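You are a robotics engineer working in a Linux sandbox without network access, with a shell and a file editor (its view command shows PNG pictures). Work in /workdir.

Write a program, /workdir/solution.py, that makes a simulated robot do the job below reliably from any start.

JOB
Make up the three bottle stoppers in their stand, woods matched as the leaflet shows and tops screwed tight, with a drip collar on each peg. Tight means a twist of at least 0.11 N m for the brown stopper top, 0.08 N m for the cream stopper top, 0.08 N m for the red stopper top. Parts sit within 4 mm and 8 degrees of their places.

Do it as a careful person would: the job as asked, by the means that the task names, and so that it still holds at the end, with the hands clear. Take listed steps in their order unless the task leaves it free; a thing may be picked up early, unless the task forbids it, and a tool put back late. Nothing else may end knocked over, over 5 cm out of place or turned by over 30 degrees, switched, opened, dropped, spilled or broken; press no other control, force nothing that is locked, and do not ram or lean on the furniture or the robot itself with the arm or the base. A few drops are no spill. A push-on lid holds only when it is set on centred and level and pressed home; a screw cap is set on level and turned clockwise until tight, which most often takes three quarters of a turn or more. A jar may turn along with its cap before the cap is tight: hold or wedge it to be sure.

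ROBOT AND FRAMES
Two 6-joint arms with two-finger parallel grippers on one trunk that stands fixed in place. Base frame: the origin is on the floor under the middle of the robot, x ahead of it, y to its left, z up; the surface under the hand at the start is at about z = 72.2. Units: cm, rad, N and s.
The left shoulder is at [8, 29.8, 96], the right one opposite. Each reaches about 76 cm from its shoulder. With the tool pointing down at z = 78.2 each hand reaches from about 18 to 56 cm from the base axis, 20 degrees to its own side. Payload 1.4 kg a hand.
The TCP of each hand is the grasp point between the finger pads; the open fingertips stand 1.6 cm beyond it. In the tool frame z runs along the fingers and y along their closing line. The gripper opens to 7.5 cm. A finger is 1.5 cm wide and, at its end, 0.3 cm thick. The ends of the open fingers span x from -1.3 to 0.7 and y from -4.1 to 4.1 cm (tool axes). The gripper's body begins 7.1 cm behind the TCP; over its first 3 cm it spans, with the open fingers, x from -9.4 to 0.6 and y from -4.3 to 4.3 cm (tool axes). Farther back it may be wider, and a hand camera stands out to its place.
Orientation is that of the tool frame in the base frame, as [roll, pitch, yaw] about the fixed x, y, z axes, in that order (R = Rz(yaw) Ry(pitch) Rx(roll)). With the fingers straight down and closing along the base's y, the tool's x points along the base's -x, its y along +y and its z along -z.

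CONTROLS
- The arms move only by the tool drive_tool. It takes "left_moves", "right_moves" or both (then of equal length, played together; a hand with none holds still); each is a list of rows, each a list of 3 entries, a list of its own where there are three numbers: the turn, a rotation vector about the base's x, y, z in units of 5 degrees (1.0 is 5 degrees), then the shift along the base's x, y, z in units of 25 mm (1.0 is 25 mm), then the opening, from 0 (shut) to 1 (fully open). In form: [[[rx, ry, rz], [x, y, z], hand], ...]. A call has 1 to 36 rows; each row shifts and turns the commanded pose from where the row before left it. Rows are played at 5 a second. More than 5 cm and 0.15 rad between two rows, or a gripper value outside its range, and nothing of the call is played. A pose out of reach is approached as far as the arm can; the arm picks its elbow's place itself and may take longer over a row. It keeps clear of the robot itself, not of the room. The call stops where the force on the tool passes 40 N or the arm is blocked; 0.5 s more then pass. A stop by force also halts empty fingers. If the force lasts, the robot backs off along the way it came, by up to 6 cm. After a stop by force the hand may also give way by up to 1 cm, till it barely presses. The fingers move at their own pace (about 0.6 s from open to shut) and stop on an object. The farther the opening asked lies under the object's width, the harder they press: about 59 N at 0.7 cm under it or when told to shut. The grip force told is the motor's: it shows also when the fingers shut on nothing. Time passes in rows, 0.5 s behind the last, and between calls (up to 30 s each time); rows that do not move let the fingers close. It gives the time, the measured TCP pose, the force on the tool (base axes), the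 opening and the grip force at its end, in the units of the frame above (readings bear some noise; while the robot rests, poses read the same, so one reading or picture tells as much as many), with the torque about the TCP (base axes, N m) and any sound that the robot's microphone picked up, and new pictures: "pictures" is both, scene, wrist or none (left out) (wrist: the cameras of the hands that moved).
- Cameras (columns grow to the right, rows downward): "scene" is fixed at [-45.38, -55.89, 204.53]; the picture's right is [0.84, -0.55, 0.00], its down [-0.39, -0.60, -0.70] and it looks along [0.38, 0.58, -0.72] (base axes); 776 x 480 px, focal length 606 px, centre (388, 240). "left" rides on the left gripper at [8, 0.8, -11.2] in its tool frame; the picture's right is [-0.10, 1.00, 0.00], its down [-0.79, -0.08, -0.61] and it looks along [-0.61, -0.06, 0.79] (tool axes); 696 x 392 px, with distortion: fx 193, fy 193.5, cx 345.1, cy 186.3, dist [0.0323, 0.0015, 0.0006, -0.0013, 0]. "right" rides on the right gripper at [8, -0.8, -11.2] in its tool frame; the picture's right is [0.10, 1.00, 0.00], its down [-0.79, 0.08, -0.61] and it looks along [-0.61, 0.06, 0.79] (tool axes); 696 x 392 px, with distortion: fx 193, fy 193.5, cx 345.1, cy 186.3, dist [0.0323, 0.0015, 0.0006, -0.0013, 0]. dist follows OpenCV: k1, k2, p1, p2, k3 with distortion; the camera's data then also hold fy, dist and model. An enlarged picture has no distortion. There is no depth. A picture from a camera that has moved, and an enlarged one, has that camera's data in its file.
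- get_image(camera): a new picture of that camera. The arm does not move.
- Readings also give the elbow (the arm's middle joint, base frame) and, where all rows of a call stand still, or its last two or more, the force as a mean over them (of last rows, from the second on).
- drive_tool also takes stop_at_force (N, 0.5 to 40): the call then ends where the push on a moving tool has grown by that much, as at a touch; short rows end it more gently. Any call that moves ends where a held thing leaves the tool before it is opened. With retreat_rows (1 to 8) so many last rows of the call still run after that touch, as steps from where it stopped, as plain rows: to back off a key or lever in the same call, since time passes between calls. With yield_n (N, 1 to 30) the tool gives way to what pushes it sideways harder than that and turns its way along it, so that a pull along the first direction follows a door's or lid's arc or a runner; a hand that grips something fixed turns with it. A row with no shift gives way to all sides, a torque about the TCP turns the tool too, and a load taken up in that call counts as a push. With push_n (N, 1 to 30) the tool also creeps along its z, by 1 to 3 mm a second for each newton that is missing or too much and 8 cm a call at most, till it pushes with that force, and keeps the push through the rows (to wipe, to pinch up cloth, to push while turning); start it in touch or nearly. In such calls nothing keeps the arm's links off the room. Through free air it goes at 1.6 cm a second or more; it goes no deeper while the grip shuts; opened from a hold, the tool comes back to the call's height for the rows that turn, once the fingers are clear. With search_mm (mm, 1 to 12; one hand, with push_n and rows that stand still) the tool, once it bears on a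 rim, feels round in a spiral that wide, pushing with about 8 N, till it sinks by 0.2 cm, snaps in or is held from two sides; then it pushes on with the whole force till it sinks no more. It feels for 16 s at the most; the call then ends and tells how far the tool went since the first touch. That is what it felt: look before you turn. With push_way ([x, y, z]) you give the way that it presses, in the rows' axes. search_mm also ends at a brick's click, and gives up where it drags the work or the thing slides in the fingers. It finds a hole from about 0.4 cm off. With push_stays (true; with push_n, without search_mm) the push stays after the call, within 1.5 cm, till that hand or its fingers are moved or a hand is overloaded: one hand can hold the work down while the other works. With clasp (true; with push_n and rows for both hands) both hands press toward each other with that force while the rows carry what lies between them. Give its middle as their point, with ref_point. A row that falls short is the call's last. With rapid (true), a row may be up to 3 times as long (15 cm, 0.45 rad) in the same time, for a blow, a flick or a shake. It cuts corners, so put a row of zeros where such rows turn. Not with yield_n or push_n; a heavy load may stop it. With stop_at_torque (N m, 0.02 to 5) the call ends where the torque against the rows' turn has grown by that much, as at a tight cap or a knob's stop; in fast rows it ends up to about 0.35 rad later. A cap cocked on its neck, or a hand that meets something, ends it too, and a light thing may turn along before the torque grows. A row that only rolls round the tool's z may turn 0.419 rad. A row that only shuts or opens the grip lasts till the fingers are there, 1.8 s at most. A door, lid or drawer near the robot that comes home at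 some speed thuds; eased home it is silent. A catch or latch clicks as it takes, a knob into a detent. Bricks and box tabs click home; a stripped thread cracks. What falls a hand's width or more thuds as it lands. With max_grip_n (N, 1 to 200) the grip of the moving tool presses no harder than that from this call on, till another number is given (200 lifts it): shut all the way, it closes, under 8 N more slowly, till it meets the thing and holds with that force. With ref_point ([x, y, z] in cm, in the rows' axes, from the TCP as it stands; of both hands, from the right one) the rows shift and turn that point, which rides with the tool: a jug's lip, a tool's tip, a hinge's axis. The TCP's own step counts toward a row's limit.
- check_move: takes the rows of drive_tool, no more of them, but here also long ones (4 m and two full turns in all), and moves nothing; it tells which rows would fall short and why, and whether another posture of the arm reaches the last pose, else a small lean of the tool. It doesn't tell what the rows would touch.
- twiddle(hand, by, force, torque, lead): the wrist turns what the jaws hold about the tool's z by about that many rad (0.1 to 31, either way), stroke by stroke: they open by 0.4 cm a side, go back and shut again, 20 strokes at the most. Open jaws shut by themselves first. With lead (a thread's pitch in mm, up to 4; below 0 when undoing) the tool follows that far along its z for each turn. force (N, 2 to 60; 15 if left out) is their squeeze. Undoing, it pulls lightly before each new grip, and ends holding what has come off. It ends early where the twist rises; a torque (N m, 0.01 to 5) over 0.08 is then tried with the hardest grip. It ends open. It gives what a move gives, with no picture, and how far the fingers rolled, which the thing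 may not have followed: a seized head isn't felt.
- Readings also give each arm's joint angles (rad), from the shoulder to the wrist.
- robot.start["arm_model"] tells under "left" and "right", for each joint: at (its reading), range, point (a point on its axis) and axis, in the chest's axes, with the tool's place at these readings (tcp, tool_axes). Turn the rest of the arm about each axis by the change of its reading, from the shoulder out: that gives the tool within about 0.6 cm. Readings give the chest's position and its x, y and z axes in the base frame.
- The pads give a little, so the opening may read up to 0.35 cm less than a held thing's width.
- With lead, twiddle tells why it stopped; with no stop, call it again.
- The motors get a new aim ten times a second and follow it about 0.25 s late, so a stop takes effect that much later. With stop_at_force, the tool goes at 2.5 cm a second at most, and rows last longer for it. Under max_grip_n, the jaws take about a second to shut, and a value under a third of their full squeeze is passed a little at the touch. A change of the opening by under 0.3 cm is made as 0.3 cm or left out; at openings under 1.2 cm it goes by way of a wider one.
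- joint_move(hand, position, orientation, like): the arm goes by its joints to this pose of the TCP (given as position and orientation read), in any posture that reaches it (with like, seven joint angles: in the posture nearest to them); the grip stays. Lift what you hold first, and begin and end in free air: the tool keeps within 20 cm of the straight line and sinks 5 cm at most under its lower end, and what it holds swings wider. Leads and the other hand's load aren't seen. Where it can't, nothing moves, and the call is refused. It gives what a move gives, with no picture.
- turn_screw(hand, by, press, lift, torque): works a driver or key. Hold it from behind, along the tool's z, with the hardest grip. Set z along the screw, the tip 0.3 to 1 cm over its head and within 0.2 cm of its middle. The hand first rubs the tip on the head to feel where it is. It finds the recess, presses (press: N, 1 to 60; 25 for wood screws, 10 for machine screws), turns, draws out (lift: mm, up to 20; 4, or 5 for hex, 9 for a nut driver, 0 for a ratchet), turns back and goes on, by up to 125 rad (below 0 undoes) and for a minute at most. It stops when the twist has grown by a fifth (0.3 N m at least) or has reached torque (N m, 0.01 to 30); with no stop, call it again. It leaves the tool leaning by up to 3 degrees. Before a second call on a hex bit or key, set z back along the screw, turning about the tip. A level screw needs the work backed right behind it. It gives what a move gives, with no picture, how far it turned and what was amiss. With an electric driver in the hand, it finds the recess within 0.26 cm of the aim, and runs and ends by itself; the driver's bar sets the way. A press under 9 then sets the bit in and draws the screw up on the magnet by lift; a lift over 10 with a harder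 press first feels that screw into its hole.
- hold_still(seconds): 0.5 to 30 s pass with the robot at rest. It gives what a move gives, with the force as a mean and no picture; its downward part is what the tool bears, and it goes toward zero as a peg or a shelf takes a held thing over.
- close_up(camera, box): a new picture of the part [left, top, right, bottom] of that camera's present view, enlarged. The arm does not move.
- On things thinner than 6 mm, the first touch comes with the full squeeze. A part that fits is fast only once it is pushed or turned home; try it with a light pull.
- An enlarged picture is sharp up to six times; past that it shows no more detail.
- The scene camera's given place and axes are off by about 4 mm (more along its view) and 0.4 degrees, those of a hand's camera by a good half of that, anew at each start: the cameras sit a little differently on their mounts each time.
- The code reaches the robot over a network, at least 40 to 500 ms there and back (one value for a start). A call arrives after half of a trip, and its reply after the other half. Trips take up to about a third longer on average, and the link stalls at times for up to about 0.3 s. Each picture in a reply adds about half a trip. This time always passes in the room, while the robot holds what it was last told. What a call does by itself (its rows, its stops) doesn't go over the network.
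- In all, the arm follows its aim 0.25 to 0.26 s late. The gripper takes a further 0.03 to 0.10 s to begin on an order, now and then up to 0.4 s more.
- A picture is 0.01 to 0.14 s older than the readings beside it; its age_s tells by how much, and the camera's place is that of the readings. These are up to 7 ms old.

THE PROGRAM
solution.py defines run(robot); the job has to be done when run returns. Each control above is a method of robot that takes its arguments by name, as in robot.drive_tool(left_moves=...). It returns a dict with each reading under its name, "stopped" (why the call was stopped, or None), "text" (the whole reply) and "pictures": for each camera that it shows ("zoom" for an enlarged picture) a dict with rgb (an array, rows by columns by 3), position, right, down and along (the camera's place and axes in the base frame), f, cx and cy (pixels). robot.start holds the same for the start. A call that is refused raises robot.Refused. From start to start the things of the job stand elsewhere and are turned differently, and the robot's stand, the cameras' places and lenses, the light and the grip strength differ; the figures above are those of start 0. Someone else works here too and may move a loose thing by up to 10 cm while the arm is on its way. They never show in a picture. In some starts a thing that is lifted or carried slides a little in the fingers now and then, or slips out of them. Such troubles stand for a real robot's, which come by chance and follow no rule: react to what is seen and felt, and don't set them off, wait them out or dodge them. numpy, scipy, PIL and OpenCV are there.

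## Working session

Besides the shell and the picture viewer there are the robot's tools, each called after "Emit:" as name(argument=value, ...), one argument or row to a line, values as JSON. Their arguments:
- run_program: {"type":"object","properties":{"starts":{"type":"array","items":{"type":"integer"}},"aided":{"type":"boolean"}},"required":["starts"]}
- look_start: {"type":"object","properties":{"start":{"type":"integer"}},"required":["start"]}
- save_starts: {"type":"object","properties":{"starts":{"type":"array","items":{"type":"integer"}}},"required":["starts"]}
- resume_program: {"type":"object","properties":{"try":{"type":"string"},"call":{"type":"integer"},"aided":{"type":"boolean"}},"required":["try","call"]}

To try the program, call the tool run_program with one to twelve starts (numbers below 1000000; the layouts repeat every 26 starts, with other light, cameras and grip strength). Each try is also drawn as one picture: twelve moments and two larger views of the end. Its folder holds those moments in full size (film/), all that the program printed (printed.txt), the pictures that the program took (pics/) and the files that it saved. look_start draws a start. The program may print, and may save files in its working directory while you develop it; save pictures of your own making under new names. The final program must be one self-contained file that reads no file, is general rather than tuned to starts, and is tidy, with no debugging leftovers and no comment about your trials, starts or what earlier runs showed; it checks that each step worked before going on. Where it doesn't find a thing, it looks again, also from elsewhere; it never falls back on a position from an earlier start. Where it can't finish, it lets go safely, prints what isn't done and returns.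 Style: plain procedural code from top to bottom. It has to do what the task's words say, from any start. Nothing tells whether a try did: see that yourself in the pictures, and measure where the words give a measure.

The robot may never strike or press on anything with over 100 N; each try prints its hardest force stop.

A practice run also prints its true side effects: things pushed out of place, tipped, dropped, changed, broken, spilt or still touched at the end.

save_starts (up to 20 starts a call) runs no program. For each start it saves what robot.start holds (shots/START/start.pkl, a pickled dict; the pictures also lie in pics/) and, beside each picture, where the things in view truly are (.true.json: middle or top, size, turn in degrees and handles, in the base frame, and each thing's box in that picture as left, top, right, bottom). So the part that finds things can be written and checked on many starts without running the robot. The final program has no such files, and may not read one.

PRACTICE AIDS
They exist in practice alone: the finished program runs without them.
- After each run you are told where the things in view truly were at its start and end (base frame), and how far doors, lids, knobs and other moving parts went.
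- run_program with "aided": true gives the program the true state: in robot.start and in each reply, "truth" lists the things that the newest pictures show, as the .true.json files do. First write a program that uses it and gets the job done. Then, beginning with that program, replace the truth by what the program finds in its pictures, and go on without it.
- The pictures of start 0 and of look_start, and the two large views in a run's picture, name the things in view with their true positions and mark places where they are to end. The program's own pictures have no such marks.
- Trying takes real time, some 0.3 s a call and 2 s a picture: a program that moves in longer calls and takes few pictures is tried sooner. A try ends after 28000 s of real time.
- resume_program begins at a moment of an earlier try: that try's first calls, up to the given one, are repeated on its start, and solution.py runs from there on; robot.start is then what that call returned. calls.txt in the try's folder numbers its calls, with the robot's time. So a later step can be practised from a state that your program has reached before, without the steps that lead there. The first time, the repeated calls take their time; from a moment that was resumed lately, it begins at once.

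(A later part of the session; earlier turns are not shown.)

```bash
cd /workdir && cat src/d_motion.py src/f_planning.py
```

```text
# ---------------------------------------------------------------- keeping clear

# The middle of the pads, in tool axes.
PAD = np.array([-0.05, 0.0, 1.0])

# Balls that fill a finger: height along the tool, radius, and places along the tool's x.
FINGER = [(1.45, 0.15, (0.55, 0.1, -0.4)), (0.8, 0.22, (0.5, -0.3, -1.05)), (0.0, 0.28, (0.45, -0.6, -1.7)),
          (-1.0, 0.38, (0.35, -0.7, -1.7, -2.6)), (-2.0, 0.6, (0.1, -1.2, -2.4, -3.4)),
          (-3.3, 0.85, (-0.1, -1.8, -3.5, -5.2)), (-5.1, 1.2, (-0.5, -2.8, -5.0, -6.8, -8.4))]
PALM = ([(x, y, -7.8, 1.3) for x in (0, -2.7, -5.4, -8.1) for y in (-4.8, -2.4, 0, 2.4, 4.8)]
        + [(-4.4, 0, -11.5, 3.0), (-4.4, 0, -16.6, 4.0), (-4.4, 0, -22.0, 4.5), (2, 0, -12, 1.5), (5.5, 0, -12.5, 1.5)])


def hand_balls(hand, opening):
    """Rows of centre and radius, in tool axes, of balls that fill a hand at an opening (or at many)."""
    fingers = [(x, side * r, z, r) for z, r, xs in FINGER for x in xs for side in (-1, 1)]
    balls = np.array(fingers + PALM + [(9, 0.8 * SIDE[hand], -12.5, 1.9)])
    balls[:, 3] += 0.025 * np.linalg.norm(balls[:, :3] - PAD, axis=1)
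    apart = np.zeros_like(balls)
    apart[:len(fingers), 1] = np.sign(balls[:len(fingers), 1]) / 2
    return balls + np.multiply.outer(opening, apart)


def gaps(poses, balls, but=()):
    """For each pose, the least gap from the balls to the surfaces below and to everything else."""
    points = poses[0][..., None, :] + balls[..., :3] @ np.swapaxes(poses[1], -1, -2)
    local = in_stand_axes(points)
    below = np.minimum(points[..., 2] - TABLE, box_distance(points, BOARD))
    below = np.minimum(below, np.where((np.abs(local[..., :2]) < STAND[1][:2]).all(-1), local[..., 2] - STAND[1][2], 99))
    beside = np.minimum(box_distance(points, RACK), box_distance(local, (STAND[0], STAND[1] - 0.6 * UP)))
    beside = np.minimum(beside, body_distance(points) - 1.5)
    low, high = points.reshape(-1, 3).min(0) - 12, points.reshape(-1, 3).max(0) + 12
    for shape, pose in known_things(but):
        if (pose[0] > low).all() and (pose[0] < high).all():
            beside = np.minimum(beside, part_distance(points, shape, pose))
    if world['leaflet'] is not None:
        beside = np.minimum(beside, box_distance((points - world['leaflet'][0]) @ world['leaflet'][1], LEAFLET))
    return (below - balls[..., 3]).min(-1), (beside - balls[..., 3]).min(-1)


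def loaded_balls(hand):
    arm = arms[hand]
    balls = hand_balls(hand, max(arm['opening'], arm['width']))
    if arm['held'] is None:
        return balls
    points = arm['hold'][0] + skin(arm['held']['shape']) @ arm['hold'][1].T
    return np.vstack([balls, np.c_[points, np.zeros(len(points))]])


# ---------------------------------------------------------------- moving

LEAD = np.array([0.8, 0.8, 1.3, 0.04, 0.04, 0.04])
STIFFNESS = np.array([8000, 8000, 8000, 1000, 1000, 1000])


def joint_path(start, goal):
    return np.linspace(start, goal, int(np.abs(goal - start).max() / 0.06) + 2)


def route(hand, goal):
    """Joint angles that lead to the goal by way of raised poses, keeping well clear of everything."""
    arm = arms[hand]
    balls = loaded_balls(hand)

    def clear(q):
        below, beside = gaps(link_frames(hand, q, arm['errors'])[-1], balls)
        return np.minimum(0.4 * below, beside)

    def raised(q):
        pose = link_frames(hand, q, arm['errors'])[-1]
        back = unit((shoulder(hand) - pose[0]) * (1, 1, 0))
        lifts = [rough_joints(hand, shifted(pose, up * UP + pull * back))
                 for up, pull in ((3, 0), (6, 0), (6, 3), (10, 0), (10, 4), (14, 2), (14, 8), (20, 12))]
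        return [q] + [lift for lift in lifts if joint_room(lift) > 0.06]

    def fault(a, b, ends):
        path = joint_path(a, b)
        places = link_frames(hand, path, arm['errors'])[-1][0]
        wanted = np.min([gap - 0.15 + 0.2 * np.linalg.norm((places - place) * (1.5, 1.5, 0.2), axis=1)
                         for place, gap in ends], 0)
        return max(0.0, (np.minimum(wanted, 3.0) - clear(path)).max())

    ends = [(link_frames(hand, q, arm['errors'])[-1][0], clear(q)) for q in (arm['q'], goal)]
    ups = [(q, fault(arm['q'], q, ends)) for q in raised(arm['q'])]
    downs = [(q, fault(q, goal, ends)) for q in raised(goal)]
    ways = [(30 * (f + g) + np.abs(np.diff([arm['q'], a, b, goal], axis=0)).max(1).sum(), a, b)
            for a, f in ups for b, g in downs]
    best = (math.inf,)
    for cost, a, b in sorted(ways, key=lambda way: way[0]):
        if cost < best[0]:
            best = min(best, (cost + 30 * fault(a, b, ends), a, b), key=lambda way: way[0])
    dev_log('  route', hand, best[0]) if best[0] > 8 else None  #dev
    if best[0] > 60:
        raise Trouble('no clear way for the arm')
    return [arm['q'], best[1], best[2], goal]


def travel_to_joints(hand, goal):
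    stops = route(hand, goal)
    readings = []
    for a, b in zip(stops, stops[1:]):
        if np.abs(a - b).max() > 1e-6:
            readings += list(zip(*link_frames(hand, joint_path(a, b)[1:])[-1]))
    if readings:
        drive(hand, readings)


def travel(hand, pose):
    """Brings the TCP to a pose through free air."""
    q = reach(hand, pose)[0]
    if joint_room(q) < 0:
        raise Trouble('a pose is out of reach')
    travel_to_joints(hand, q)


def move(hand, pose, pace=0.4):
    """Moves the TCP straight to a pose; the aim keeps its lead over the reading, which makes up for sag and friction."""
    arm = arms[hand]
    q, reading = reach(hand, pose)
    if not np.isfinite(q).all():
        raise Trouble('a pose is out of reach')
    lead = np.clip(difference(arm['reading'], arm['aim']), -LEAD, LEAD)
    drive(hand, [nudged(reading, lead)], pace, rests=0)


def nudge(hand, step, pace=0.4):
    """Shifts the aim by a step that is given in the board frame."""
    arm = arms[hand]
    drive(hand, [shifted(arm['aim'], step @ correction(hand, arm['q'])[1])], pace, rests=0)


def steer(hand, local, goal, heights):
    """Works a point of the tool down to each height over a goal, taking out what it strays at every step."""
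    for height in heights:
        tool = tool_pose(hand)
        miss = goal + height * UP - tool[0] - tool[1] @ local
        if np.linalg.norm(miss[:2]) > 0.04 or abs(miss[2]) > 0.12:
            nudge(hand, miss * (0.85, 0.85, 1.0 if abs(miss[2]) > 0.12 else 0.0))
            dev_log('  steer', height, miss, '->', goal + height * UP - tool_pose(hand)[0] - tool_pose(hand)[1] @ local)  #dev


def grip(hand, opening, force=FULL_GRIP):
    arms[hand]['opening'] = opening
    return drive(hand, [], max_grip_n=force)


def pressing(hand, pose, point, push):
    """The aim under which the tool, held up at a pose, pushes with a force (N) at a point."""
    q = reach(hand, pose)[0]
    if not np.isfinite(q).all():
        raise Trouble('a pose is out of reach')
    frames = link_frames(hand, q + np.vstack([np.zeros(6), 1e-4 * np.eye(6)]), arms[hand]['errors'])[-1]
    slopes = np.array([difference((frames[0][0], frames[1][0]), (p, r)) for p, r in zip(*frames)][1:]) / 1e-4
    torques = slopes @ np.r_[push, np.cross(point - pose[0], push)]
    return link_frames(hand, q + torques / STIFFNESS)[-1]
# ---------------------------------------------------------------- choosing grasps

# The height on each shape's axis where the pads take it, and the tilts at which it may be put down.
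WAISTS = {'cone': 4.7, 'ring': 0.9, 'collar': 1.2, 'red top': 2.15, 'brown top': 2.7, 'cream top': 1.9}
RESTS = {'cone': (76,), 'ring': (0, 20), 'collar': (0, 20), 'red top': (0, 87), 'brown top': (0, 72), 'cream top': (0, 90)}
WAISTS.update({shape: height + WAISTS[top] for shape, (top, height) in TOP_HEIGHTS.items()})
RESTS.update({shape: (82,) for shape in TOP_HEIGHTS})
REVERSIBLE = ('ring', 'collar')
SPARE = 1.5
REGRASP = 3.0
STROKE = 60


def tool_turns(cants, leans):
    """Tool axes of every heading and these leans, with the closing line so many degrees off level."""
    heading, cant, lean = np.radians(np.array(list(itertools.product(range(0, 360, 15), cants, leans))).T)
    return about_z(heading) @ about_x(cant) @ about_y(-lean) @ POINTING_DOWN


# Far parts leave a narrow choice of leans, between the arm's reach and the camera's meeting the board.
LEVEL_TURNS = tool_turns([0], range(-35, 66, 5))
ALL_TURNS = tool_turns([0, -10, 10, -20, 20, -28, 28], [*range(-35, 41, 5), *np.arange(42, 53, 1.5), 55, 60, 65])


def waist(shape, pose):
    return pose[0] + WAISTS[shape] * pose[1][..., 2]


def lacking(have, least, ample):
    """The cost of having little room: none where it is ample, 1 at the least that will do, endless below that."""
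    return np.where(have < least, np.inf, (np.maximum(ample - have, 0) / (ample - least)) ** 2)


def pose_costs(hand, poses, openings, but):
    """The cost of coming down to each tool pose, and how far short of it the fingers have to stop."""
    room = np.minimum(*[joint_room(rough_joints(hand, shifted(poses, height * UP))) for height in (0, 6)])
    costs, short = 3 * lacking(room, 0.04, 0.3), np.zeros(len(room))
    rows = np.nonzero(np.isfinite(costs) & (poses[1][:, 2, 2] < -0.25))[0]
    costs[np.setdiff1d(np.arange(len(room)), rows)] = np.inf
    if len(rows):
        balls = hand_balls(hand, np.broadcast_to(openings, room.shape)[rows])
        below, beside = gaps((poses[0][rows], poses[1][rows]), balls, but)
        above = gaps((poses[0][rows] + 2.5 * UP, poses[1][rows]), balls, but)[1]
        short[rows] = np.maximum(0.2 - below, 0)
        costs[rows] += 2 * lacking(0.55 - short[rows], 0, 0.5) + 3 * lacking(np.minimum(beside, above), 0.2, 1.3)
    by_the_tips = np.maximum(-short * poses[1][:, 2, 2] - 0.1, 0)
    return costs + 35 * by_the_tips ** 2, short


def pinches(shape, pose, turns):
    """The tool poses that take a part under these turns, the openings that they need and the cost of their skew."""
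    centre, closing = waist(shape, pose), turns[:, :, 1]
    across = (pose[0] + skin(shape) @ pose[1].T - centre) @ closing.T
    low, high = across.min(0), across.max(0)
    skew = np.arcsin(np.minimum(np.abs(closing @ pose[1][:, 2]), 1))
    costs = 4 * np.sin(2 * skew) ** 2 + skew + 6 * closing[:, 2] ** 2 + lacking(FULL_OPENING - high + low, 1.2, SPARE)
    places = centre + closing * (low + high)[:, None] / 2 - turns @ PAD
    return (places, turns), np.minimum(high - low + SPARE, FULL_OPENING), costs


def lies_in_hand(shape, axis, turns):
    """A number for the way that a part's axis lies in the hand under each turn."""
    x, y, z = (axis @ turns).T
    way = np.where(z > 0, -1, 1) if shape in REVERSIBLE else 1
    lean, skew = np.degrees([np.arctan2(-way * x, -way * z), np.arcsin(np.clip(way * y, -1, 1))])
    return (np.rint(lean / 5) % 72 * 13 + np.rint(skew / 15) + 6).astype(int)


def seat_costs(hand, shape, seat, poses, openings, but):
    """The cost of seating a part from each tool pose. A top needs room for a stroke; the camera should look aslant."""
    costs = []
    for stroke in np.radians(np.linspace(0, -STROKE, 4)) if kind(shape) == 'top' else [0.0]:
        swung = compose((seat[0], about_z(stroke)), shifted(poses, -seat[0]))
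        costs.append(pose_costs(hand, swung, openings, but)[0])
    return np.mean(costs, 0) + 1.5 * (1 + poses[1][:, 2, 2]) + 30 * np.maximum(poses[1][:, 2, 0], 0) ** 2


def clear_spots(part):
    """Places spread over the board where there is room to put a part down."""
    grid = np.array([(x, y, 1.5) for x in np.arange(-11, 11.1, 2) for y in np.arange(-35, 35.1, 2)])
    room = gaps((grid, np.eye(3)), np.zeros((1, 4)), [part])[1] - length(part['shape']) / 2
    spots = []
    for i in np.argsort(0.12 * grid[:, 0] - np.minimum(room, 6)):
        if room[i] > 2.0 and all(np.linalg.norm(grid[i, :2] - spot[:2]) > 8 for spot in spots):
            spots.append(grid[i] * (1, 1, 0))
    return spots[:14]


def poses_on_spot(shape, spot, tilt):
    """The poses of every heading in which a tilted part touches the board with its waist over a spot."""
    lying = about_y(math.radians(tilt))
    centre = spot - ((skin(shape) - WAISTS[shape] * UP) @ lying.T)[:, 2].min() * UP
    return [(centre - WAISTS[shape] * axes[:, 2], axes) for axes in about_z(np.radians(range(0, 360 if tilt else 1, 15))) @ lying]


def way_stations(part):
    """Resting poses to put a part down in, each with the cost of every turn of either hand there."""
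    shape, stations = part['shape'], []
    for spot, tilt in itertools.product(clear_spots(part), RESTS[shape]):
        poses = poses_on_spot(shape, spot, tilt)
        costs = {hand: pose_costs(hand, (waist(shape, poses[0]) - LEVEL_TURNS @ PAD, LEVEL_TURNS), 6.5, [part])[0] for hand in SIDE}
        for pose in poses:
            skewed = pinches(shape, pose, LEVEL_TURNS)[2] + 0.5 * (0 < tilt < 45)
            stations.append(dict(pose=pose, costs={hand: costs[hand] + skewed for hand in SIDE},
                                 lies=lies_in_hand(shape, pose[1][:, 2], LEVEL_TURNS)))
    return stations


def plan(part, seat):
    """The first grasp of the cheapest way to a seat, by way of stations where no one grasp serves at both ends.

    Grasps like those that have failed on the part cost more.
    """
    shape, pose = part['shape'], part['pose']
    turns = about_z(math.atan2(pose[1][1, 2], pose[1][0, 2])) @ ALL_TURNS
    poses, openings, skewed = pinches(shape, pose, turns)
    lies = lies_in_hand(shape, pose[1][:, 2], turns)
    seated, widths, _ = pinches(shape, shifted(seat, 0.4 * UP), LEVEL_TURNS)
    starts, to_come, stations = {}, {}, []
    for hand in SIDE:
        costs, short = pose_costs(hand, poses, openings, [part])
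        for axes in [axes for other, taker, axes in world['failed'] if other is part and taker == hand]:
            costs = costs + 4 * np.exp(5 * (np.einsum('ijk,jk->i', turns, axes) - 3))
        starts[hand] = costs, short
        to_come[hand] = np.full(72 * 13, np.inf)
        np.minimum.at(to_come[hand], lies_in_hand(shape, UP, LEVEL_TURNS),
                      seat_costs(hand, shape, seat, seated, widths - 0.7, [part]))

    def cheapest():
        totals = {hand: starts[hand][0] + skewed + to_come[hand][lies] for hand in SIDE}
        return min((totals[hand].min(), hand, totals[hand].argmin()) for hand in SIDE)

    if cheapest()[0] > REGRASP:
        stations = way_stations(part)
        for _ in range(3):
            for station in stations:
                station['to come'] = REGRASP + min((station['costs'][hand] + to_come[hand][station['lies']]).min() for hand in SIDE)
            for station, hand in itertools.product(stations, SIDE):
                np.minimum.at(to_come[hand], station['lies'], station['costs'][hand] + station['to come'])
    cost, hand, i = cheapest()
    return dict(cost=cost, hand=hand, pose=(poses[0][i] + starts[hand][1][i] * UP, turns[i]), opening=openings[i], stations=stations)


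def holding_poses(hold, pose, step=10):
    """The tool poses that bring a held part to a pose, all round its axis."""
    spins = about_z(np.radians(np.arange(0, 360, step)))
    return compose((pose[0], pose[1] @ spins), inverse(hold))


def best_station(hand, part, hold, stations):
    """The cost, the part's pose and the tool's pose for putting a held part down where it is best taken on from."""
    best = math.inf, None, None
    for station in sorted(stations, key=lambda station: station['to come']):
        if station['to come'] < best[0]:
            poses = holding_poses(hold, station['pose'])
            costs, short = pose_costs(hand, poses, 6.5, [part])
            i = costs.argmin()
            if costs[i] + station['to come'] < best[0]:
                best = costs[i] + station['to come'], station['pose'], (poses[0][i] + short[i] * UP, poses[1][i])
    return best


def best_seating(hand, part, hold, seat):
    """The cost and the tool's pose for bringing a held part to its seat."""
    poses = holding_poses(hold, shifted(seat, 0.4 * UP))
    costs = seat_costs(hand, part['shape'], seat, poses, 2 * max(r for r, _ in PROFILES[part['shape']]) + 0.8, [part])
    i = costs.argmin()
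    return costs[i], (poses[0][i] - 0.4 * UP, poses[1][i])
```

```bash
cd /workdir && cat src/g_handling.py
```

```text
# ---------------------------------------------------------------- handling a part

HOVER = 5.5
GRIP = 40
EMPTY = 0.8
# The ways that a part may have moved between the pads: along the tool's x and z, and round the closing line.
SLIDES = [(0.7, 0, 0), (-0.7, 0, 0), (0, 0.8, 0), (0, 0, 0.15), (0, 0, -0.15), (0, 0, 0.35), (0, 0, -0.35)]


def title(part):
    return part['shape'] if ' ' in part['shape'] else f"{part['wood']} {part['shape']}"


def enlarge(view, shape, pose):
    return close_up(view, middle(shape, pose), max(length(shape) / 2, 2.0) + 1.2)


def confirm(hand, part):
    """Measures from close by where a loose part lies; it counts as lost where it is not found there."""
    shape, pose = part['shape'], part['pose']
    zoom = enlarge(look(hand), shape, pose)
    upright = angle_between(pose[1][:, 2], UP) < 8
    guesses = [(pose[0], np.eye(3))] if upright else [pose] + [reversed_pose(shape, pose)] * (kind(shape) == 'top')
    doubt = doubt_along(np.eye(3), (0.3, 0.3, 0.12), (0.005,) * 3 if upright else (0.05, 0.05, 0.15))
    fits = [fit_round_about(shape, guess, [zoom], doubt, known_things([part])) for guess in guesses]
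    found, share, count = max(fits, key=lambda fit: fit[1] + 0.05 * (fit is fits[0]))
    dev_log('confirm', title(part), [round(fit[1], 2) for fit in fits], count, 'moved', middle(shape, found) - middle(shape, pose), dev_miss(part, found))  #dev
    dev_shot('confirm', zoom, [(shape, found)])  #dev
    if share < ENOUGH[kind(shape)] - 0.05 or count < 25:
        part['sure'] = False
        raise Trouble(f'the {title(part)} is not where it was')
    part['pose'] = found


def check_hold(hand, view, spread):
    """Measures how the part lies in the hand; a larger slide or turn has to fit clearly better. Tells the enlarged picture."""
    arm = arms[hand]
    shape, tool = arm['held']['shape'], view['tool']
    expected = compose(tool, arm['hold'])
    zoom = enlarge(view, shape, expected)
    lean = 0.01 if shape in REVERSIBLE else 0.4 * spread
    doubt = doubt_along(tool[1], (spread, 0.3 * spread, spread), (0.4 * lean, lean, 0.4 * lean))
    slides = [(0, 0, 0)] + SLIDES
    starts = [shifted(turned(expected, tool[0] + tool[1] @ PAD, rotation(tool[1][:, 1] * turn)), tool[1] @ (x, 0, z))
              for x, z, turn in slides]
    fits = [fit_part(shape, start, [unmasked(zoom)], doubt) for start in starts]
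    pose, share, count = max(fits, key=lambda fit: fit[1] * min(fit[2], fits[0][2]) * (1.15 if fit is fits[0] else 1))
    dev_keep('hold', zoom, shape=shape, expected=expected, spread=spread, tool=tool)  #dev
    dev_log('SLID', [round(float(fit[1] * fit[2])) for fit in fits]) if pose is not fits[0][0] else None  #dev
    dev_log('hold', title(arm['held']), share, count, 'slid', (middle(shape, pose) - middle(shape, expected)) @ tool[1], np.degrees(np.cross(expected[1][:, 2], pose[1][:, 2]) @ tool[1]), dev_miss(arm['held'], pose), 'ray', unit(pose[0] - view['eye'][0]))  #dev
    dev_shot('hold', zoom, [(shape, pose)])  #dev
    if share > 0.25:
        arm['hold'] = compose(inverse(tool), pose)
    return zoom


def centred(shape, hold):
    """How a part lies in the hand once the fingers have pushed it into their middle."""
    return shifted(hold, (0, -waist(shape, hold)[1], 0))


def pick_up(part, seat):
    """Takes a part on the cheapest way to its seat; tells the plan."""
    shape = part['shape']
    for _ in range(3):
        way, before = plan(part, seat), part['pose']
        if way['cost'] == math.inf:
            raise Trouble(f'no grasp was found for the {title(part)}')
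        hand = way['hand']
        dev_log('PLAN', title(part), hand, way['cost'], dev_turn(way['pose']), 'opening', way['opening'], 'stations', len(way['stations']))  #dev
        world['grasp'] = part, hand, way['pose'][1]
        park(OTHER[hand])
        arms[hand]['opening'] = way['opening']
        travel(hand, shifted(way['pose'], HOVER * UP))
        confirm(hand, part)
        step = waist(shape, part['pose']) - waist(shape, before)
        if np.linalg.norm(step) < 0.8 and angle_between(before[1][:, 2], part['pose'][1][:, 2]) < 8:
            break
    else:
        raise Trouble(f'the {title(part)} does not lie still')
    arm, grasp = arms[hand], shifted(way['pose'], step * (1, 1, 0))
    deeper = shifted(grasp, 0.3 * grasp[1][:, 2])
    if kind(shape) in ('top', 'stopper') and min(gaps(deeper, hand_balls(hand, way['opening']), [part])) > 0.4:
        grasp = deeper if joint_room(reach(hand, deeper)[0]) > 0.1 else grasp
    part['sure'] = False
    move(hand, shifted(grasp, 2.8 * UP))
    steer(hand, np.zeros(3), grasp[0], (0.9, 0.1))
    if np.linalg.norm(tool_pose(hand)[0] - grasp[0]) > 0.7:
        raise Trouble(f'the fingers did not get down to the {title(part)}')
    grip(hand, 0, GRIP)
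    hold = compose(inverse(tool_pose(hand)), part['pose'])
    dev_log('gripped', arm['width'], 'of', way['opening'] - SPARE, 'waist', waist(shape, hold))  #dev
    narrowest = min(2 * max(r for r, _ in PROFILES[shape]), length(shape))
    if not narrowest - 0.8 < arm['width'] < way['opening'] - 0.3:
        raise Trouble(f'the fingers did not close on the {title(part)}')
    if shape in REVERSIBLE and hold[1][2, 2] > 0:
        hold = reversed_pose(shape, hold)
    arm.update(held=part, hold=centred(shape, hold))
    part.update(pose=None, place=None, sure=True)
    move(hand, shifted(grasp, HOVER * UP))
    check_hold(hand, look(hand), 0.3)
    return way


def let_go(hand):
    """Opens the fingers a little and lifts them clear."""
    arm = arms[hand]
    grip(hand, min(arm['width'] + 1.0, FULL_OPENING))
    arm['held'] = None
    move(hand, shifted(tool_pose(hand), HOVER * UP))


def put_down(hand, pose, tool):
    """Lays the held part on the board."""
    part = arms[hand]['held']
    dev_log('PUT DOWN', title(part), dev_turn(tool), middle(part['shape'], pose))  #dev
    travel(hand, shifted(tool, 3 * UP))
    move(hand, shifted(tool, 1.0 * UP))
    steer(hand, np.zeros(3), tool[0], (0.3, -0.1))
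    part['pose'] = pose
    let_go(hand)
    if angle_between(pose[1][:, 2], UP) < 45:
        part['pose'] = middle(part['shape'], pose) * (1, 1, 0), np.eye(3)
    confirm(hand, part)


def fetch(part, place):
    """Brings a part into a hand in such a way that it can be seated; tells the hand and its pose at the seat."""
    for _ in range(4):
        lay = part['pose']
        way = pick_up(part, seat_pose(part['shape'], place))
        hand = way['hand']
        cost, tool = best_seating(hand, part, arms[hand]['hold'], seat_pose(part['shape'], place))
        detour = best_station(hand, part, arms[hand]['hold'], way['stations'] + [{'pose': lay, 'to come': 20.0}])
        dev_log('seating', cost, dev_turn(tool), 'detour', detour[0])  #dev
        if cost < detour[0]:
            return hand, tool
        if detour[0] == math.inf:
            break
        put_down(hand, *detour[1:])
    raise Trouble(f'the {title(part)} could not be taken the right way round')


# ---------------------------------------------------------------- seating a part

def find_entry(hand, shape, place):
    """Measures in one view how the part lies in the hand and where the hole, stud or peg is that it goes to."""
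    view = look(hand)
    check_hold(hand, view, 0.15)
    y = (PEGS if shape == 'collar' else HOLES)[place]
    stand, share, count = fit_edges(stand_outline, world['stand'], [view],
                                    doubt_along(np.eye(3), (0.2, 0.2, 0.1), (0.003, 0.003, 0.01)), (0.4, 0.3, 0.2, 0.15))
    dev_log('  stand', share, count, difference(world['stand'], stand) * [1, 1, 1, 57, 57, 57])  #dev
    entry = compose(stand, (np.array([0, y, ENTRY[kind(shape)]]), np.eye(3)))[0]
    zoom = close_up(view, entry, 3.0)
    doubt = doubt_along(np.eye(3), (0.05,) * 3, (0.003,) * 3)
    if kind(shape) in ('cone', 'stopper'):
        pose, share, count = fit_edges(stand_outline, stand, [zoom], doubt, (0.15, 0.1, 0.1))
        seen = compose(pose, (np.array([0, y, ENTRY[kind(shape)]]), np.eye(3)))[0]
        dev_shot('entry', zoom, [], pose)  #dev
    else:
        target, foot = ('peg', STAND[1][2]) if shape == 'collar' else ('cone', SEATED['cone'])
        expected = compose(stand, (np.array([0, y, foot]), np.eye(3)))
        others = [(other, pose) for other, pose in things_in_view()
                  if other != target or np.linalg.norm(pose[0] - expected[0]) > 2]
        pose, share, count = fit_part(target, expected, [zoom], doubt, (0.2, 0.15, 0.1, 0.1), others)
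        seen = pose[0] + pose[1][:, 2] * (ENTRY[kind(shape)] - foot)
        dev_shot('entry', zoom, [(target, pose)])  #dev
    dev_log('  entry', share, count, seen - entry, 'nominal', seen - on_stand(y, ENTRY[kind(shape)])[0])  #dev
    return seen if share > 0.3 else entry


def foot_of_held(hand):
    return compose(tool_pose(hand), arms[hand]['hold'])[0]


def level_over(hand, point):
    """Moves the held part upright to a point."""
    tool = tool_pose(hand)
    foot, axes = compose(tool, arms[hand]['hold'])
    move(hand, shifted(turned(tool, foot, swing(axes[:, 2], UP)), point - foot))


# Where the pecks come down, outward from the shoulder and to the side. A part that is pressed on a rim slides outward.
PECKS = [(-0.12, 0), (-0.12, 0), (-0.15, -0.13), (-0.15, 0.13), (0.08, 0), (-0.3, 0), (-0.12, -0.23), (-0.12, 0.23), (0.1, -0.12),
         (0.1, 0.12)]


def insert(hand, place, tool):
    """Sets the held part over its hole, stud or peg, pecks till it sinks, and lowers it to its seat."""
    arm = arms[hand]
    shape = arm['held']['shape']
    depth = ENTRY[kind(shape)] - SEATED[kind(shape)]
    travel(hand, shifted(tool, (depth + 2.0) * UP))
    entry = find_entry(hand, shape, place)
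    level_over(hand, entry + 1.3 * UP)
    outward = unit((entry - shoulder(hand)) * (1, 1, 0))
    sideways = np.cross(UP, outward)
    for i, (out, side) in enumerate(PECKS):
        if i % 2 == 0:
            entry = find_entry(hand, shape, place)
            if angle_between(compose(tool_pose(hand), arm['hold'])[1][:, 2], UP) > 2.5:
                dev_log('  relevel', angle_between(compose(tool_pose(hand), arm['hold'])[1][:, 2], UP))  #dev
                level_over(hand, entry + 1.3 * UP)
        goal = entry + out * outward + side * sideways
        steer(hand, arm['hold'][0], goal, (0.9, 0.5))
        for _ in range(2):
            stray = (goal - foot_of_held(hand)) @ sideways
            if abs(stray) > 0.08:
                nudge(hand, stray * sideways)
        free, height = arm['aim'], foot_of_held(hand)[2] - entry[2]
        dev_log('peck', i, 'from', (foot_of_held(hand) - entry) @ np.array([outward, sideways, UP]).T)  #dev
        nudge(hand, -(height + 1.2) * UP, 0.15)
        for _ in range(4):
            miss = entry + side * sideways - foot_of_held(hand)
            dev_log('   at', (foot_of_held(hand) - entry) @ np.array([outward, sideways, UP]).T)  #dev
            if miss[2] > 0.35:
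                drive(hand, [shifted(free, -(height + depth + 0.3) * UP)], 0.2, rests=0)
                return entry
            nudge(hand, unit(miss * (1, 1, 0)) * np.clip(1.5 * np.linalg.norm(miss[:2]), 0.15, 0.35), 0.2)
        drive(hand, [shifted(free, 1.2 * UP)], 0.4, rests=0)
    raise Trouble(f"the {title(arm['held'])} does not go on")


def press_home(hand, entry):
    """Pushes the held part down till it is at the height of its seat, and eases a hard push before the fingers open."""
    shape, pushed = arms[hand]['held']['shape'], 0.0
    for _ in range(3):
        left = foot_of_held(hand)[2] - entry[2] + ENTRY[kind(shape)] - SEATED[kind(shape)]
        dev_log('  home', foot_of_held(hand) - entry, left)  #dev
        if left < 0.15:
            break
        pushed += min(left + 0.3, 1.0)
        nudge(hand, -min(left + 0.3, 1.0) * UP, 0.2)
    if pushed > 1:
        nudge(hand, pushed * UP, 0.2)


def fit_at_seat(part, place, views):
    """Looks for a part on or over its seat. Notes its pose, none where it is not there, and its place if it sits well."""
    shape = part['shape']
    seat = seat_pose(shape, place)
    others = [thing for thing in known_things([part]) if np.linalg.norm((thing[1][0] - seat[0])[:2]) > 2]
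    snug = doubt_along(np.eye(3), (0.1, 0.1, 0.05), (0.01, 0.01, 0.01))
    askew = doubt_along(np.eye(3), (0.1, 0.1, 0.3), (0.05, 0.05, 0.01))
    fits = [fit_part(shape, seat, views, snug, others=others)]
    fits += [fit_part(shape, shifted(seat, height * UP), views, askew, others=others)
             for height in np.linspace(0, ENTRY[kind(shape)] - SEATED[kind(shape)], 4)]
    pose, share, count = max(fits, key=lambda fit: fit[1] + 0.12 * (fit is fits[0]))
    dev_keep('seat', views[0], shape=shape, seat=seat, others=others, stand=world['stand']) if views else None  #dev
    dev_log('SEATED?', title(part), place, [round(fit[1], 2) for fit in fits], count, pose[0] - seat[0], angle_between(pose[1][:, 2], UP), dev_miss(part, seat))  #dev
    dev_shot('seated', views[0], [(shape, pose)]) if views else None  #dev
    part.update(pose=pose if share > ENOUGH[kind(shape)] - 0.08 else None, place=None)
    if part['pose'] is not None and np.linalg.norm(pose[0] - seat[0]) < 0.45 and angle_between(pose[1][:, 2], UP) < 8:
        part.update(pose=seat, place=None if kind(shape) == 'top' else place)


def set_in_place(hand, place, tool):
    part = arms[hand]['held']
    press_home(hand, insert(hand, place, tool))
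    seat = seat_pose(part['shape'], place)
    part.update(pose=seat, sure=False)
    let_go(hand)
    fit_at_seat(part, place, [enlarge(look(hand), part['shape'], seat)])
    if part['place'] is None:
        part['pose'] = seat
        raise Trouble(f'the {title(part)} does not sit at its place')
    part['sure'] = True
```

```bash
cd /workdir && cat src/h_screwing.py src/i_job.py
```

```text
# ---------------------------------------------------------------- screwing a top on

# How far up the cone the turning hand has its TCP, how far it rolls either way (rad), and the thread's pitch.
CHUCK = 3.05
SWEEP = 1.5
PITCH = 0.15
FLANGE = 2.48
CLEAR_OF_CONE = 4.5
CLEAR_OF_TOP = 4.8
# Where a top's waist has to lie, in tool axes, so that a twist does not work it out of the fingers.
DEEP = np.array([-0.2, 0.0, 0.7])
# The twist (N m) that the arms have to feel; it leaves a margin over what the job asks for.
TIGHT = 0.18


def start_thread(hand, entry):
    """Turns the held top clockwise on its stud as far as the hand can go, pressing lightly."""
    arm = arms[hand]
    foot = foot_of_held(hand)
    tool = shifted(tool_pose(hand), (entry - foot) * (1, 1, 0))
    centre = np.r_[entry[:2], foot[2]]
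    poses = compose((centre, about_z(-np.radians(np.arange(0, 121, 5)))), shifted(tool, -centre))
    free = np.isfinite(pose_costs(hand, poses, arm['width'], [])[0])
    free[STROKE // 5:] &= joint_room(rough_joints(hand, poses))[STROKE // 5:] > 0.1
    count = max(np.r_[free, False].argmin(), 8)
    drive(hand, [pressing(hand, pose, centre, -3 * UP) for pose in zip(poses[0][:count], poses[1][:count])], 0.7)
    dev_log('stroke', 5 * (count - 1), foot_of_held(hand) - entry)  #dev
    drive(hand, [reach(hand, (poses[0][count - 1], poses[1][count - 1]))[1]], rests=0)


def regrip(hand, pose):
    """Takes the held top anew, deep between the pads, while something else bears it at a pose."""
    arm = arms[hand]
    shape = arm['held']['shape']
    grip(hand, CLEAR_OF_TOP)
    steer(hand, DEEP, waist(shape, pose), (0, 0))
    grip(hand, 0, GRIP)
    dev_log('REGRIP', waist(shape, arm['hold']), '->', waist(shape, compose(inverse(tool_pose(hand)), pose)), arm['width'])  #dev
    if arm['width'] < EMPTY:
        raise Trouble(f"the fingers did not close on the {title(arm['held'])}")
    arm['hold'] = centred(shape, compose(inverse(tool_pose(hand)), pose))


def cone_came_along(hand, place):
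    """Looks whether the cone and ring hang on the lifted top; if so, they are one loose stopper from then on."""
    arm = arms[hand]
    top, below = arm['held'], stack_at(place)
    shape = f"loose {top['wood']} stopper"
    hold = compose(arm['hold'], (-TOP_HEIGHTS[shape][1] * UP, np.eye(3)))
    view = look(hand)
    zoom = enlarge(view, 'cone', shifted(seat_pose('cone', place), 3 * UP))
    shares = []
    for pose in (compose(view['tool'], hold), seat_pose('cone', place)):
        things = [('cone', pose), ('ring', compose(pose, ((SEATED['ring'] - SEATED['cone']) * UP, np.eye(3)))),
                  (top['shape'], compose(view['tool'], arm['hold']))]
        shares.append([fit_part(*thing, [unmasked(zoom)], doubt_along(np.eye(3), (0.1,) * 3, (0.03,) * 3), (0.25, 0.2, 0.15, 0.1),
                                [other for other in things if other is not thing])[1] for thing in things[:2]])
    dev_log('LIFTED?', np.array(shares).ravel(), dev_miss(dict(shape='cone'), compose(view['tool'], hold)))  #dev
    dev_shot('lifted', zoom, [('cone', compose(view['tool'], hold))])  #dev
    if sum(shares[0]) < sum(shares[1]):
        return False
    stopper = dict(shape=shape, wood=top['wood'], pose=None, place=None, sure=True)
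    world['parts'] = [part for part in world['parts'] if not any(part is used for used in below + [top])] + [stopper]
    arm.update(held=stopper, hold=hold)
    return True


def screw_on(hand, place, tool):
    """Starts the held top on its stud till the cone hangs on it."""
    arm = arms[hand]
    for _ in range(4):
        start_thread(hand, insert(hand, place, tool))
        if np.linalg.norm(waist(arm['held']['shape'], arm['hold']) - DEEP) > 0.6:
            regrip(hand, compose(tool_pose(hand), arm['hold']))
        drive(hand, [reach(hand, shifted(tool_pose(hand), HOVER * UP))[1]], 0.25, rests=0)
        if cone_came_along(hand, place):
            return
    raise Trouble(f"the {title(arm['held'])} does not take on its thread")


def choose_meeting(holder):
    """Poses in mid air for both hands, such that the one at the cone can roll far either way."""
    turner = OTHER[holder]
    places = np.array(list(itertools.product(range(32, 45, 4), range(-10, 11, 4), (100, 105, 110), range(-100, -39, 10),
                                             range(60, 101, 10))), float)
    readings = places[:, :3] * (1, SIDE[turner], 1), tool_axes(places[:, 3] * SIDE[turner], places[:, 4])
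    grasps = compose(correction(turner, arms[turner]['q']), readings)
    rolled = [rough_joints(turner, (grasps[0], grasps[1] @ about_z(angle))) for angle in np.linspace(-SWEEP, SWEEP, 9)]
    room = np.min([joint_room(q) for q in rolled], 0)
    cones = grasps[0][:, None] - CHUCK * grasps[1][:, None, :, 2], grasps[1][:, None]
    holds = holding_poses(arms[holder]['hold'], cones)
    merit = np.minimum(room[:, None], 1.5 * joint_room(rough_joints(holder, holds)))
    merit += 0.1 * np.min([np.minimum(q - JOINT_LOW, JOINT_HIGH - q)[:, :5].min(1) for q in rolled], 0)[:, None]
    i, j = np.unravel_index(np.nan_to_num(merit, nan=-1).argmax(), merit.shape)
    dev_log('meeting', places[i], room[i], merit[i, j])  #dev
    return (holds[0][i, j], holds[1][i, j]), (grasps[0][i], grasps[1][i])


def chuck_pose(pose, axes, back=0.0):
    """The tool pose, near to these axes, that takes a stopper by its cone from the tip."""
    axis = pose[1][:, 2]
    return pose[0] + (CHUCK - back) * axis, swing(axes[:, 2], axis) @ axes


def reach_for_cone(turner, stopper, axes):
    """Slips the open fingers over the cone that the other hand holds out, looking twice; tells the grasp."""
    views = []
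    for back in (2.0, 0.0):
        views.append(enlarge(look(turner), stopper['shape'], stopper['pose']))
        strays = np.array(list(itertools.product((0, -0.6, 0.6), (0, -0.6, 0.6), [0])))[:1 if len(views) > 1 else None]
        pose, share, count = max((fit_part(stopper['shape'], shifted(stopper['pose'], axes @ stray), views,
                                           doubt_along(np.eye(3), (0.2,) * 3, (0.02,) * 3)) for stray in strays), key=lambda fit: fit[1])
        dev_log('  seen', share, count, difference(stopper['pose'], pose), dev_miss(stopper, pose))  #dev
        dev_shot('meet', views[-1], [(stopper['shape'], pose)])  #dev
        if share > 0.3:
            stopper['pose'] = pose
        move(turner, chuck_pose(stopper['pose'], axes, back))
    return chuck_pose(stopper['pose'], axes)


def roll_hand(hand, grasp, start, end, pace=1.0, **options):
    """Rolls the hand about the axis of a grasp."""
    angles = np.linspace(start, end, int(abs(end - start) / 0.1) + 2)[1:]
    return drive(hand, [reach(hand, (grasp[0], grasp[1] @ about_z(angle)))[1] for angle in angles], pace, **options)


def take_flange(turner, grasp, angle, force):
    """Shuts the fingers on the cone's flange, anew where they meet the ring or the taper; tells the grasp and the reply."""
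    for _ in range(4):
        reply, width = grip(turner, 0, force), arms[turner]['width']
        if abs(width - FLANGE) < 0.35:
            return grasp, reply
        dev_log('  FLANGE?', width, (tool_pose(turner)[0] - grasp[0]) @ tool_pose(turner)[1])  #dev
        if not EMPTY < width < CLEAR_OF_CONE - 0.5:
            break
        grip(turner, CLEAR_OF_CONE)
        grasp = shifted(grasp, math.copysign(0.35, FLANGE - width) * grasp[1][:, 2])
        roll_hand(turner, grasp, angle, angle, 0.4, rests=0)
    raise Trouble('the fingers did not close on the cone')


def screw_in(turner, grasp):
    """Turns the cone stroke by stroke till the fingers have twice slipped on it under a firm twist."""
    holder, arm, axis = OTHER[turner], arms[turner], grasp[1][:, 2]
    angle, firm, unloaded = 0.0, 0, None
    for stroke in range(14):
        start = 0.0 if firm else -SWEEP
        roll_hand(turner, grasp, angle, start, 2.0, rests=0, rapid=True)
        if stroke == 0:
            grasp = shifted(grasp, (grasp[0] - tool_pose(turner)[0]) @ axis * axis)
            roll_hand(turner, grasp, start, start, 0.4, rests=0)
        (grasp, reply), angle = take_flange(turner, grasp, start, GRIP if stroke < 10 else FULL_GRIP), start
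        if unloaded is None:
            unloaded = np.array(reply[holder + '_ft_torque'])
            dev_shot('chucked', enlarge(look(holder), 'cone', arms[holder]['held']['pose']), [])  #dev
        for end in [0.7] if firm else np.linspace(start, SWEEP, 4)[1:]:
            reply, angle = roll_hand(turner, grasp, angle, end, rests=0), end
            twist = (reply[holder + '_ft_torque'] - unloaded - reply[turner + '_ft_torque']) @ arm['reading'][1][:, 2] / 2
            dev_log('  twist', stroke, twist, np.array([reply[holder + '_ft_torque'] - unloaded, reply[turner + '_ft_torque']]) @ arm['reading'][1][:, 2], 'w', arm['width'], arms[holder]['width'], (tool_pose(turner)[0] - grasp[0]) @ tool_pose(turner)[1]) if end > 0.6 or twist > 0.1 else None  #dev
            if twist > TIGHT:
                break
        grip(turner, CLEAR_OF_CONE)
        firm = firm + 1 if twist > TIGHT else 0
        if firm == 2:
            return
        if stroke < 6:
            grasp = shifted(grasp, PITCH * SWEEP / math.pi * axis)
    raise Trouble('the top does not get tight')


def take_back(holder, stopper):
    """Takes the top again if it has left the holding hand while the other hand has the cone."""
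    turner, shape = OTHER[holder], stopper['shape']
    grip(holder, 0)
    if arms[turner]['opening'] == 0 and arms[holder]['width'] < EMPTY < arms[turner]['width']:
        grip(holder, CLEAR_OF_TOP)
        pose = compose(tool_pose(turner), (-CHUCK * UP, np.eye(3)))
        zoom = unmasked(enlarge(look(holder), shape, pose))
        seen, share, _ = fit_round_about(shape, pose, [zoom], doubt_along(np.eye(3), (0.3,) * 3, (0.03,) * 3))
        dev_log('TAKE BACK', share, difference(pose, seen), dev_miss(stopper, seen))  #dev
        dev_shot('back', zoom, [(shape, seen)])  #dev
        regrip(holder, seen if share > 0.3 else pose)


def meet_and_screw(turner, stopper, axes):
    """Takes hold of the cone, screws it in and draws back; tells whether the stopper got tight."""
    arms[turner]['opening'] = CLEAR_OF_CONE
    travel(turner, chuck_pose(stopper['pose'], axes, 8))
    try:
        screw_in(turner, reach_for_cone(turner, stopper, axes))
        return True
    except Trouble as trouble:
        print(f'Taking hold of the cone again: {trouble}.')
        dev_log('MEET TROUBLE', trouble, arms[turner]['width'])  #dev
        dev_shot('mishap', photograph(OTHER[turner]), [])  #dev
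        take_back(OTHER[turner], stopper)
        return False
    finally:
        grip(turner, CLEAR_OF_CONE)
        move(turner, compose(tool_pose(turner), (-9 * UP, np.eye(3))), 0.8)


def tighten(holder):
    """Holds a loose stopper out by its top while the other hand screws the cone in."""
    turner, arm = OTHER[holder], arms[holder]
    stopper, loose = arm['held'], arm['held']['shape']
    holding, grasp = choose_meeting(holder)
    grip(holder, 0)
    travel(holder, holding)
    dev_log('MEET', holder, dev_turn(holding), joint_room(arm['q']))  #dev
    for _ in range(3):
        grip(holder, 0)
        if arm['width'] < EMPTY:
            raise Trouble(f'the {title(stopper)} has left the hand')
        check_hold(holder, look(holder), 0.2)
        stopper['pose'] = compose(tool_pose(holder), arm['hold'])
        if meet_and_screw(turner, stopper, grasp[1]):
            break
    else:
        raise Trouble(f'the {title(stopper)} could not be tightened')
    stopper['shape'] = loose.replace('loose', 'tight')
    arm['hold'] = compose(arm['hold'], ((TOP_HEIGHTS[loose][1] - TOP_HEIGHTS[stopper['shape']][1]) * UP, np.eye(3)))
    park(turner)
    stopper['pose'] = None
    zoom = check_hold(holder, look(holder), 0.15)
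    dev_log('TIGHT?', [fit_part(shape, compose(compose(zoom['tool'], arm['hold']), (-d * UP, np.eye(3))), [unmasked(zoom)], doubt_along(np.eye(3), (0.1,) * 3, (0.02,) * 3))[1] for shape, d in ((loose, 0.4), (stopper['shape'], 0))])  #dev
# ---------------------------------------------------------------- the job

ATTEMPTS = 4


def open_steps():
    """What is left to do: the stage on the leaflet, the place, and the parts that would serve."""
    steps = []
    for place, (ring, top) in WOODS.items():
        stoppers = [part for part in world['parts'] if kind(part['shape']) == 'stopper' and part['wood'] == top]
        stage = 2 if stoppers else len(stack_at(place))
        wanted = [('cone', 'steel'), ('ring', ring), (top + ' top', top)][stage]
        parts = [part for part in world['parts'] if (part['shape'], part['wood']) == wanted and part['place'] is None]
        if not stoppers or stoppers[0]['place'] != place or stoppers[0]['shape'].startswith('loose'):
            steps.append((stage, place, stoppers or parts))
    collars = [part for part in world['parts'] if part['shape'] == 'collar']
    return steps + [(3, place, [part for part in collars if part['place'] is None])
                    for place in PEGS if all(part['place'] != place for part in collars)]


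def choose_step(tries):
    """The stage, place and part of the easiest step of the earliest stage that can be worked on."""
    steps = [(stage, place, part) for stage, place, parts in open_steps() for part in parts
             if tries.count((stage, place)) < ATTEMPTS]
    steps = [step for step in steps if step[0] == min(stage for stage, _, _ in steps)]

    def effort(step):
        stage, place, part = step
        if part['pose'] is None:
            return math.inf
        way = plan(part, seat_pose(part['shape'], place))
        far_side_first = 0.1 * HOLES[place] * SIDE[way['hand']]
        dev_log('   option', title(part), place, way['hand'], way['cost'])  #dev
        return min(max(way['cost'], 4.0), 50.0) + far_side_first + 0.05 * min(way['cost'], 4.0) + 3 * tries.count((stage, place))

    return min(steps, key=effort) if len(steps) > 1 else (steps or [None])[0]


def do_step(place, part):
    on_its_stud = np.linalg.norm(part['pose'][0] - seat_pose(part['shape'], place)[0]) < 1
    hand, tool = fetch(part, place)
    arm = arms[hand]
    if kind(part['shape']) == 'top' and not (on_its_stud and cone_came_along(hand, place)):
        screw_on(hand, place, tool)
    if arm['held']['shape'].startswith('loose'):
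        tighten(hand)
        cost, tool = best_seating(hand, arm['held'], arm['hold'], seat_pose('stopper', place))
        if cost == math.inf:
            raise Trouble(f"the {title(arm['held'])} can't be brought to its hole as it is held")
    set_in_place(hand, place, tool)


def own_seat(part, point, within):
    """The place under a point where the part belongs and could sit, if there is one."""
    for _, place, parts in open_steps():
        if any(part is other for other in parts) and np.linalg.norm((seat_pose(part['shape'], place)[0] - point)[:2]) < within:
            return place
    return None


def lay_aside(hand):
    """Puts a held stopper back in its hole, or else the held part on a free spot, as flat as the hand can."""
    arm = arms[hand]
    part, shape = arm['held'], arm['held']['shape']
    check_hold(hand, look(hand), 0.4)
    place = own_seat(part, np.zeros(3), math.inf)
    if kind(shape) == 'stopper' and part['sure']:
        part['sure'] = False
        cost, tool = best_seating(hand, part, arm['hold'], seat_pose(shape, place))
        if cost < math.inf:
            return set_in_place(hand, place, tool)
    for tilt in RESTS[shape] + (60, 45, 20, 0):
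        stations = [{'pose': pose, 'to come': 0.0} for spot in clear_spots(part)[:8] for pose in poses_on_spot(shape, spot, tilt)[::2]]
        cost, pose, tool = best_station(hand, part, arm['hold'], stations)
        if cost < math.inf:
            return put_down(hand, pose, tool)
    raise Trouble(f'there is no place to put the {title(part)} down')


def note_drop(hand):
    """Takes a part that has left the hand to be on the seat or the surface below."""
    arm = arms[hand]
    part, pose = arm['held'], compose(tool_pose(hand), arm['hold'])
    print(f'The {title(part)} slipped out of the fingers.')
    place = own_seat(part, pose[0], 1.5)
    below = np.r_[waist(part['shape'], pose)[:2], surface_height(waist(part['shape'], pose))]
    part.update(pose=poses_on_spot(part['shape'], below, RESTS[part['shape']][0])[0] if place is None
                else seat_pose(part['shape'], place), sure=False)
    arm['held'] = None


def free_hands():
    """Notes what the hands have dropped, lifts them clear and lays aside what they still hold."""
    for hand, arm in arms.items():
        if arm['held'] is not None:
            grip(hand, 0, GRIP)
            if arm['width'] < EMPTY:
                note_drop(hand)
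        elif arm['opening'] == 0:
            grip(hand, min(arm['width'] + SPARE, FULL_OPENING))
        if arm['sightings'] and tool_pose(hand)[0][2] < 14:
            arm['aim'] = arm['reading']
            lifts = [shifted(tool_pose(hand), height * UP) for height in (HOVER, 4.0, 2.5)]
            move(hand, max(lifts, key=lambda lift: min(joint_room(reach(hand, lift)[0]), 0.02)))
    for hand, arm in arms.items():
        if arm['held'] is not None:
            park(OTHER[hand])
            arm['held']['pose'] = None
            lay_aside(hand)


def find_again():
    """Looks from several sides at the parts in doubt, round about for those that are gone, then all over the board."""
    for hand in SIDE:
        parts = [part for part in world['parts'] if not part['sure'] and part['pose'] is not None and nearer_hand(part['pose'][0]) == hand]
        spots = [middle(part['shape'], part['pose']) for part in parts]
        views = inspect(hand, spots)
        for part, spot in zip(parts, spots):
            part.update(place=None, sure=True)
            place = own_seat(part, spot, 1.5)
            if place is None:
                part['pose'] = None
            else:
                fit_at_seat(part, place, best_views(views, spot, 3))
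        if views and lost_parts():
            recognise(views, spots)
            take_stock(hand, views)
    if lost_parts():
        survey()


def work():
    """Does step after step; after any trouble it frees the hands and takes stock anew. At the end it checks the stand."""
    tries, troubles, in_order, checked = [], 0, False, False
    while troubles < 25:
        try:
            if not in_order:
                free_hands()
                find_again()
                in_order = True
                dev_state('found')  #dev
            step = choose_step(tries)
            if step is None and checked:
                return
            if step is None:
                for part in world['parts']:
                    part['sure'] = part['place'] is None or kind(part['shape']) not in ('stopper', 'collar')
                in_order, checked = False, True
                continue
            stage, place, part = step
            tries.append((stage, place))
            checked = False
            dev_log('STEP', stage, place, title(part))  #dev
            if part['pose'] is None:
                raise Trouble(f'the {title(part)} has not been found')
            do_step(place, part)
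            world['grasp'] = None
            dev_state(title(part))  #dev
        except Trouble as trouble:
            troubles, in_order = troubles + 1, False
            world['failed'] += [world['grasp']] if world['grasp'] else []
            world['grasp'] = None
            print(f'Trying again: {trouble}.')
            dev_log('TROUBLE', trouble)  #dev
            dev_state('trouble')  #dev


def run(robot):
    begin(robot)
    work()
    try:
        free_hands()
        for hand in SIDE:
            park(hand)
    except Trouble as trouble:
        print(f'The hands could not be cleared: {trouble}.')
    for stage, place, _ in open_steps():
        print(f"Not done: the {place} {('cone', 'ring', 'top', 'collar')[stage]}.")
    if not open_steps():
        print('All three stoppers are made up, and both collars are on their pegs.')
```

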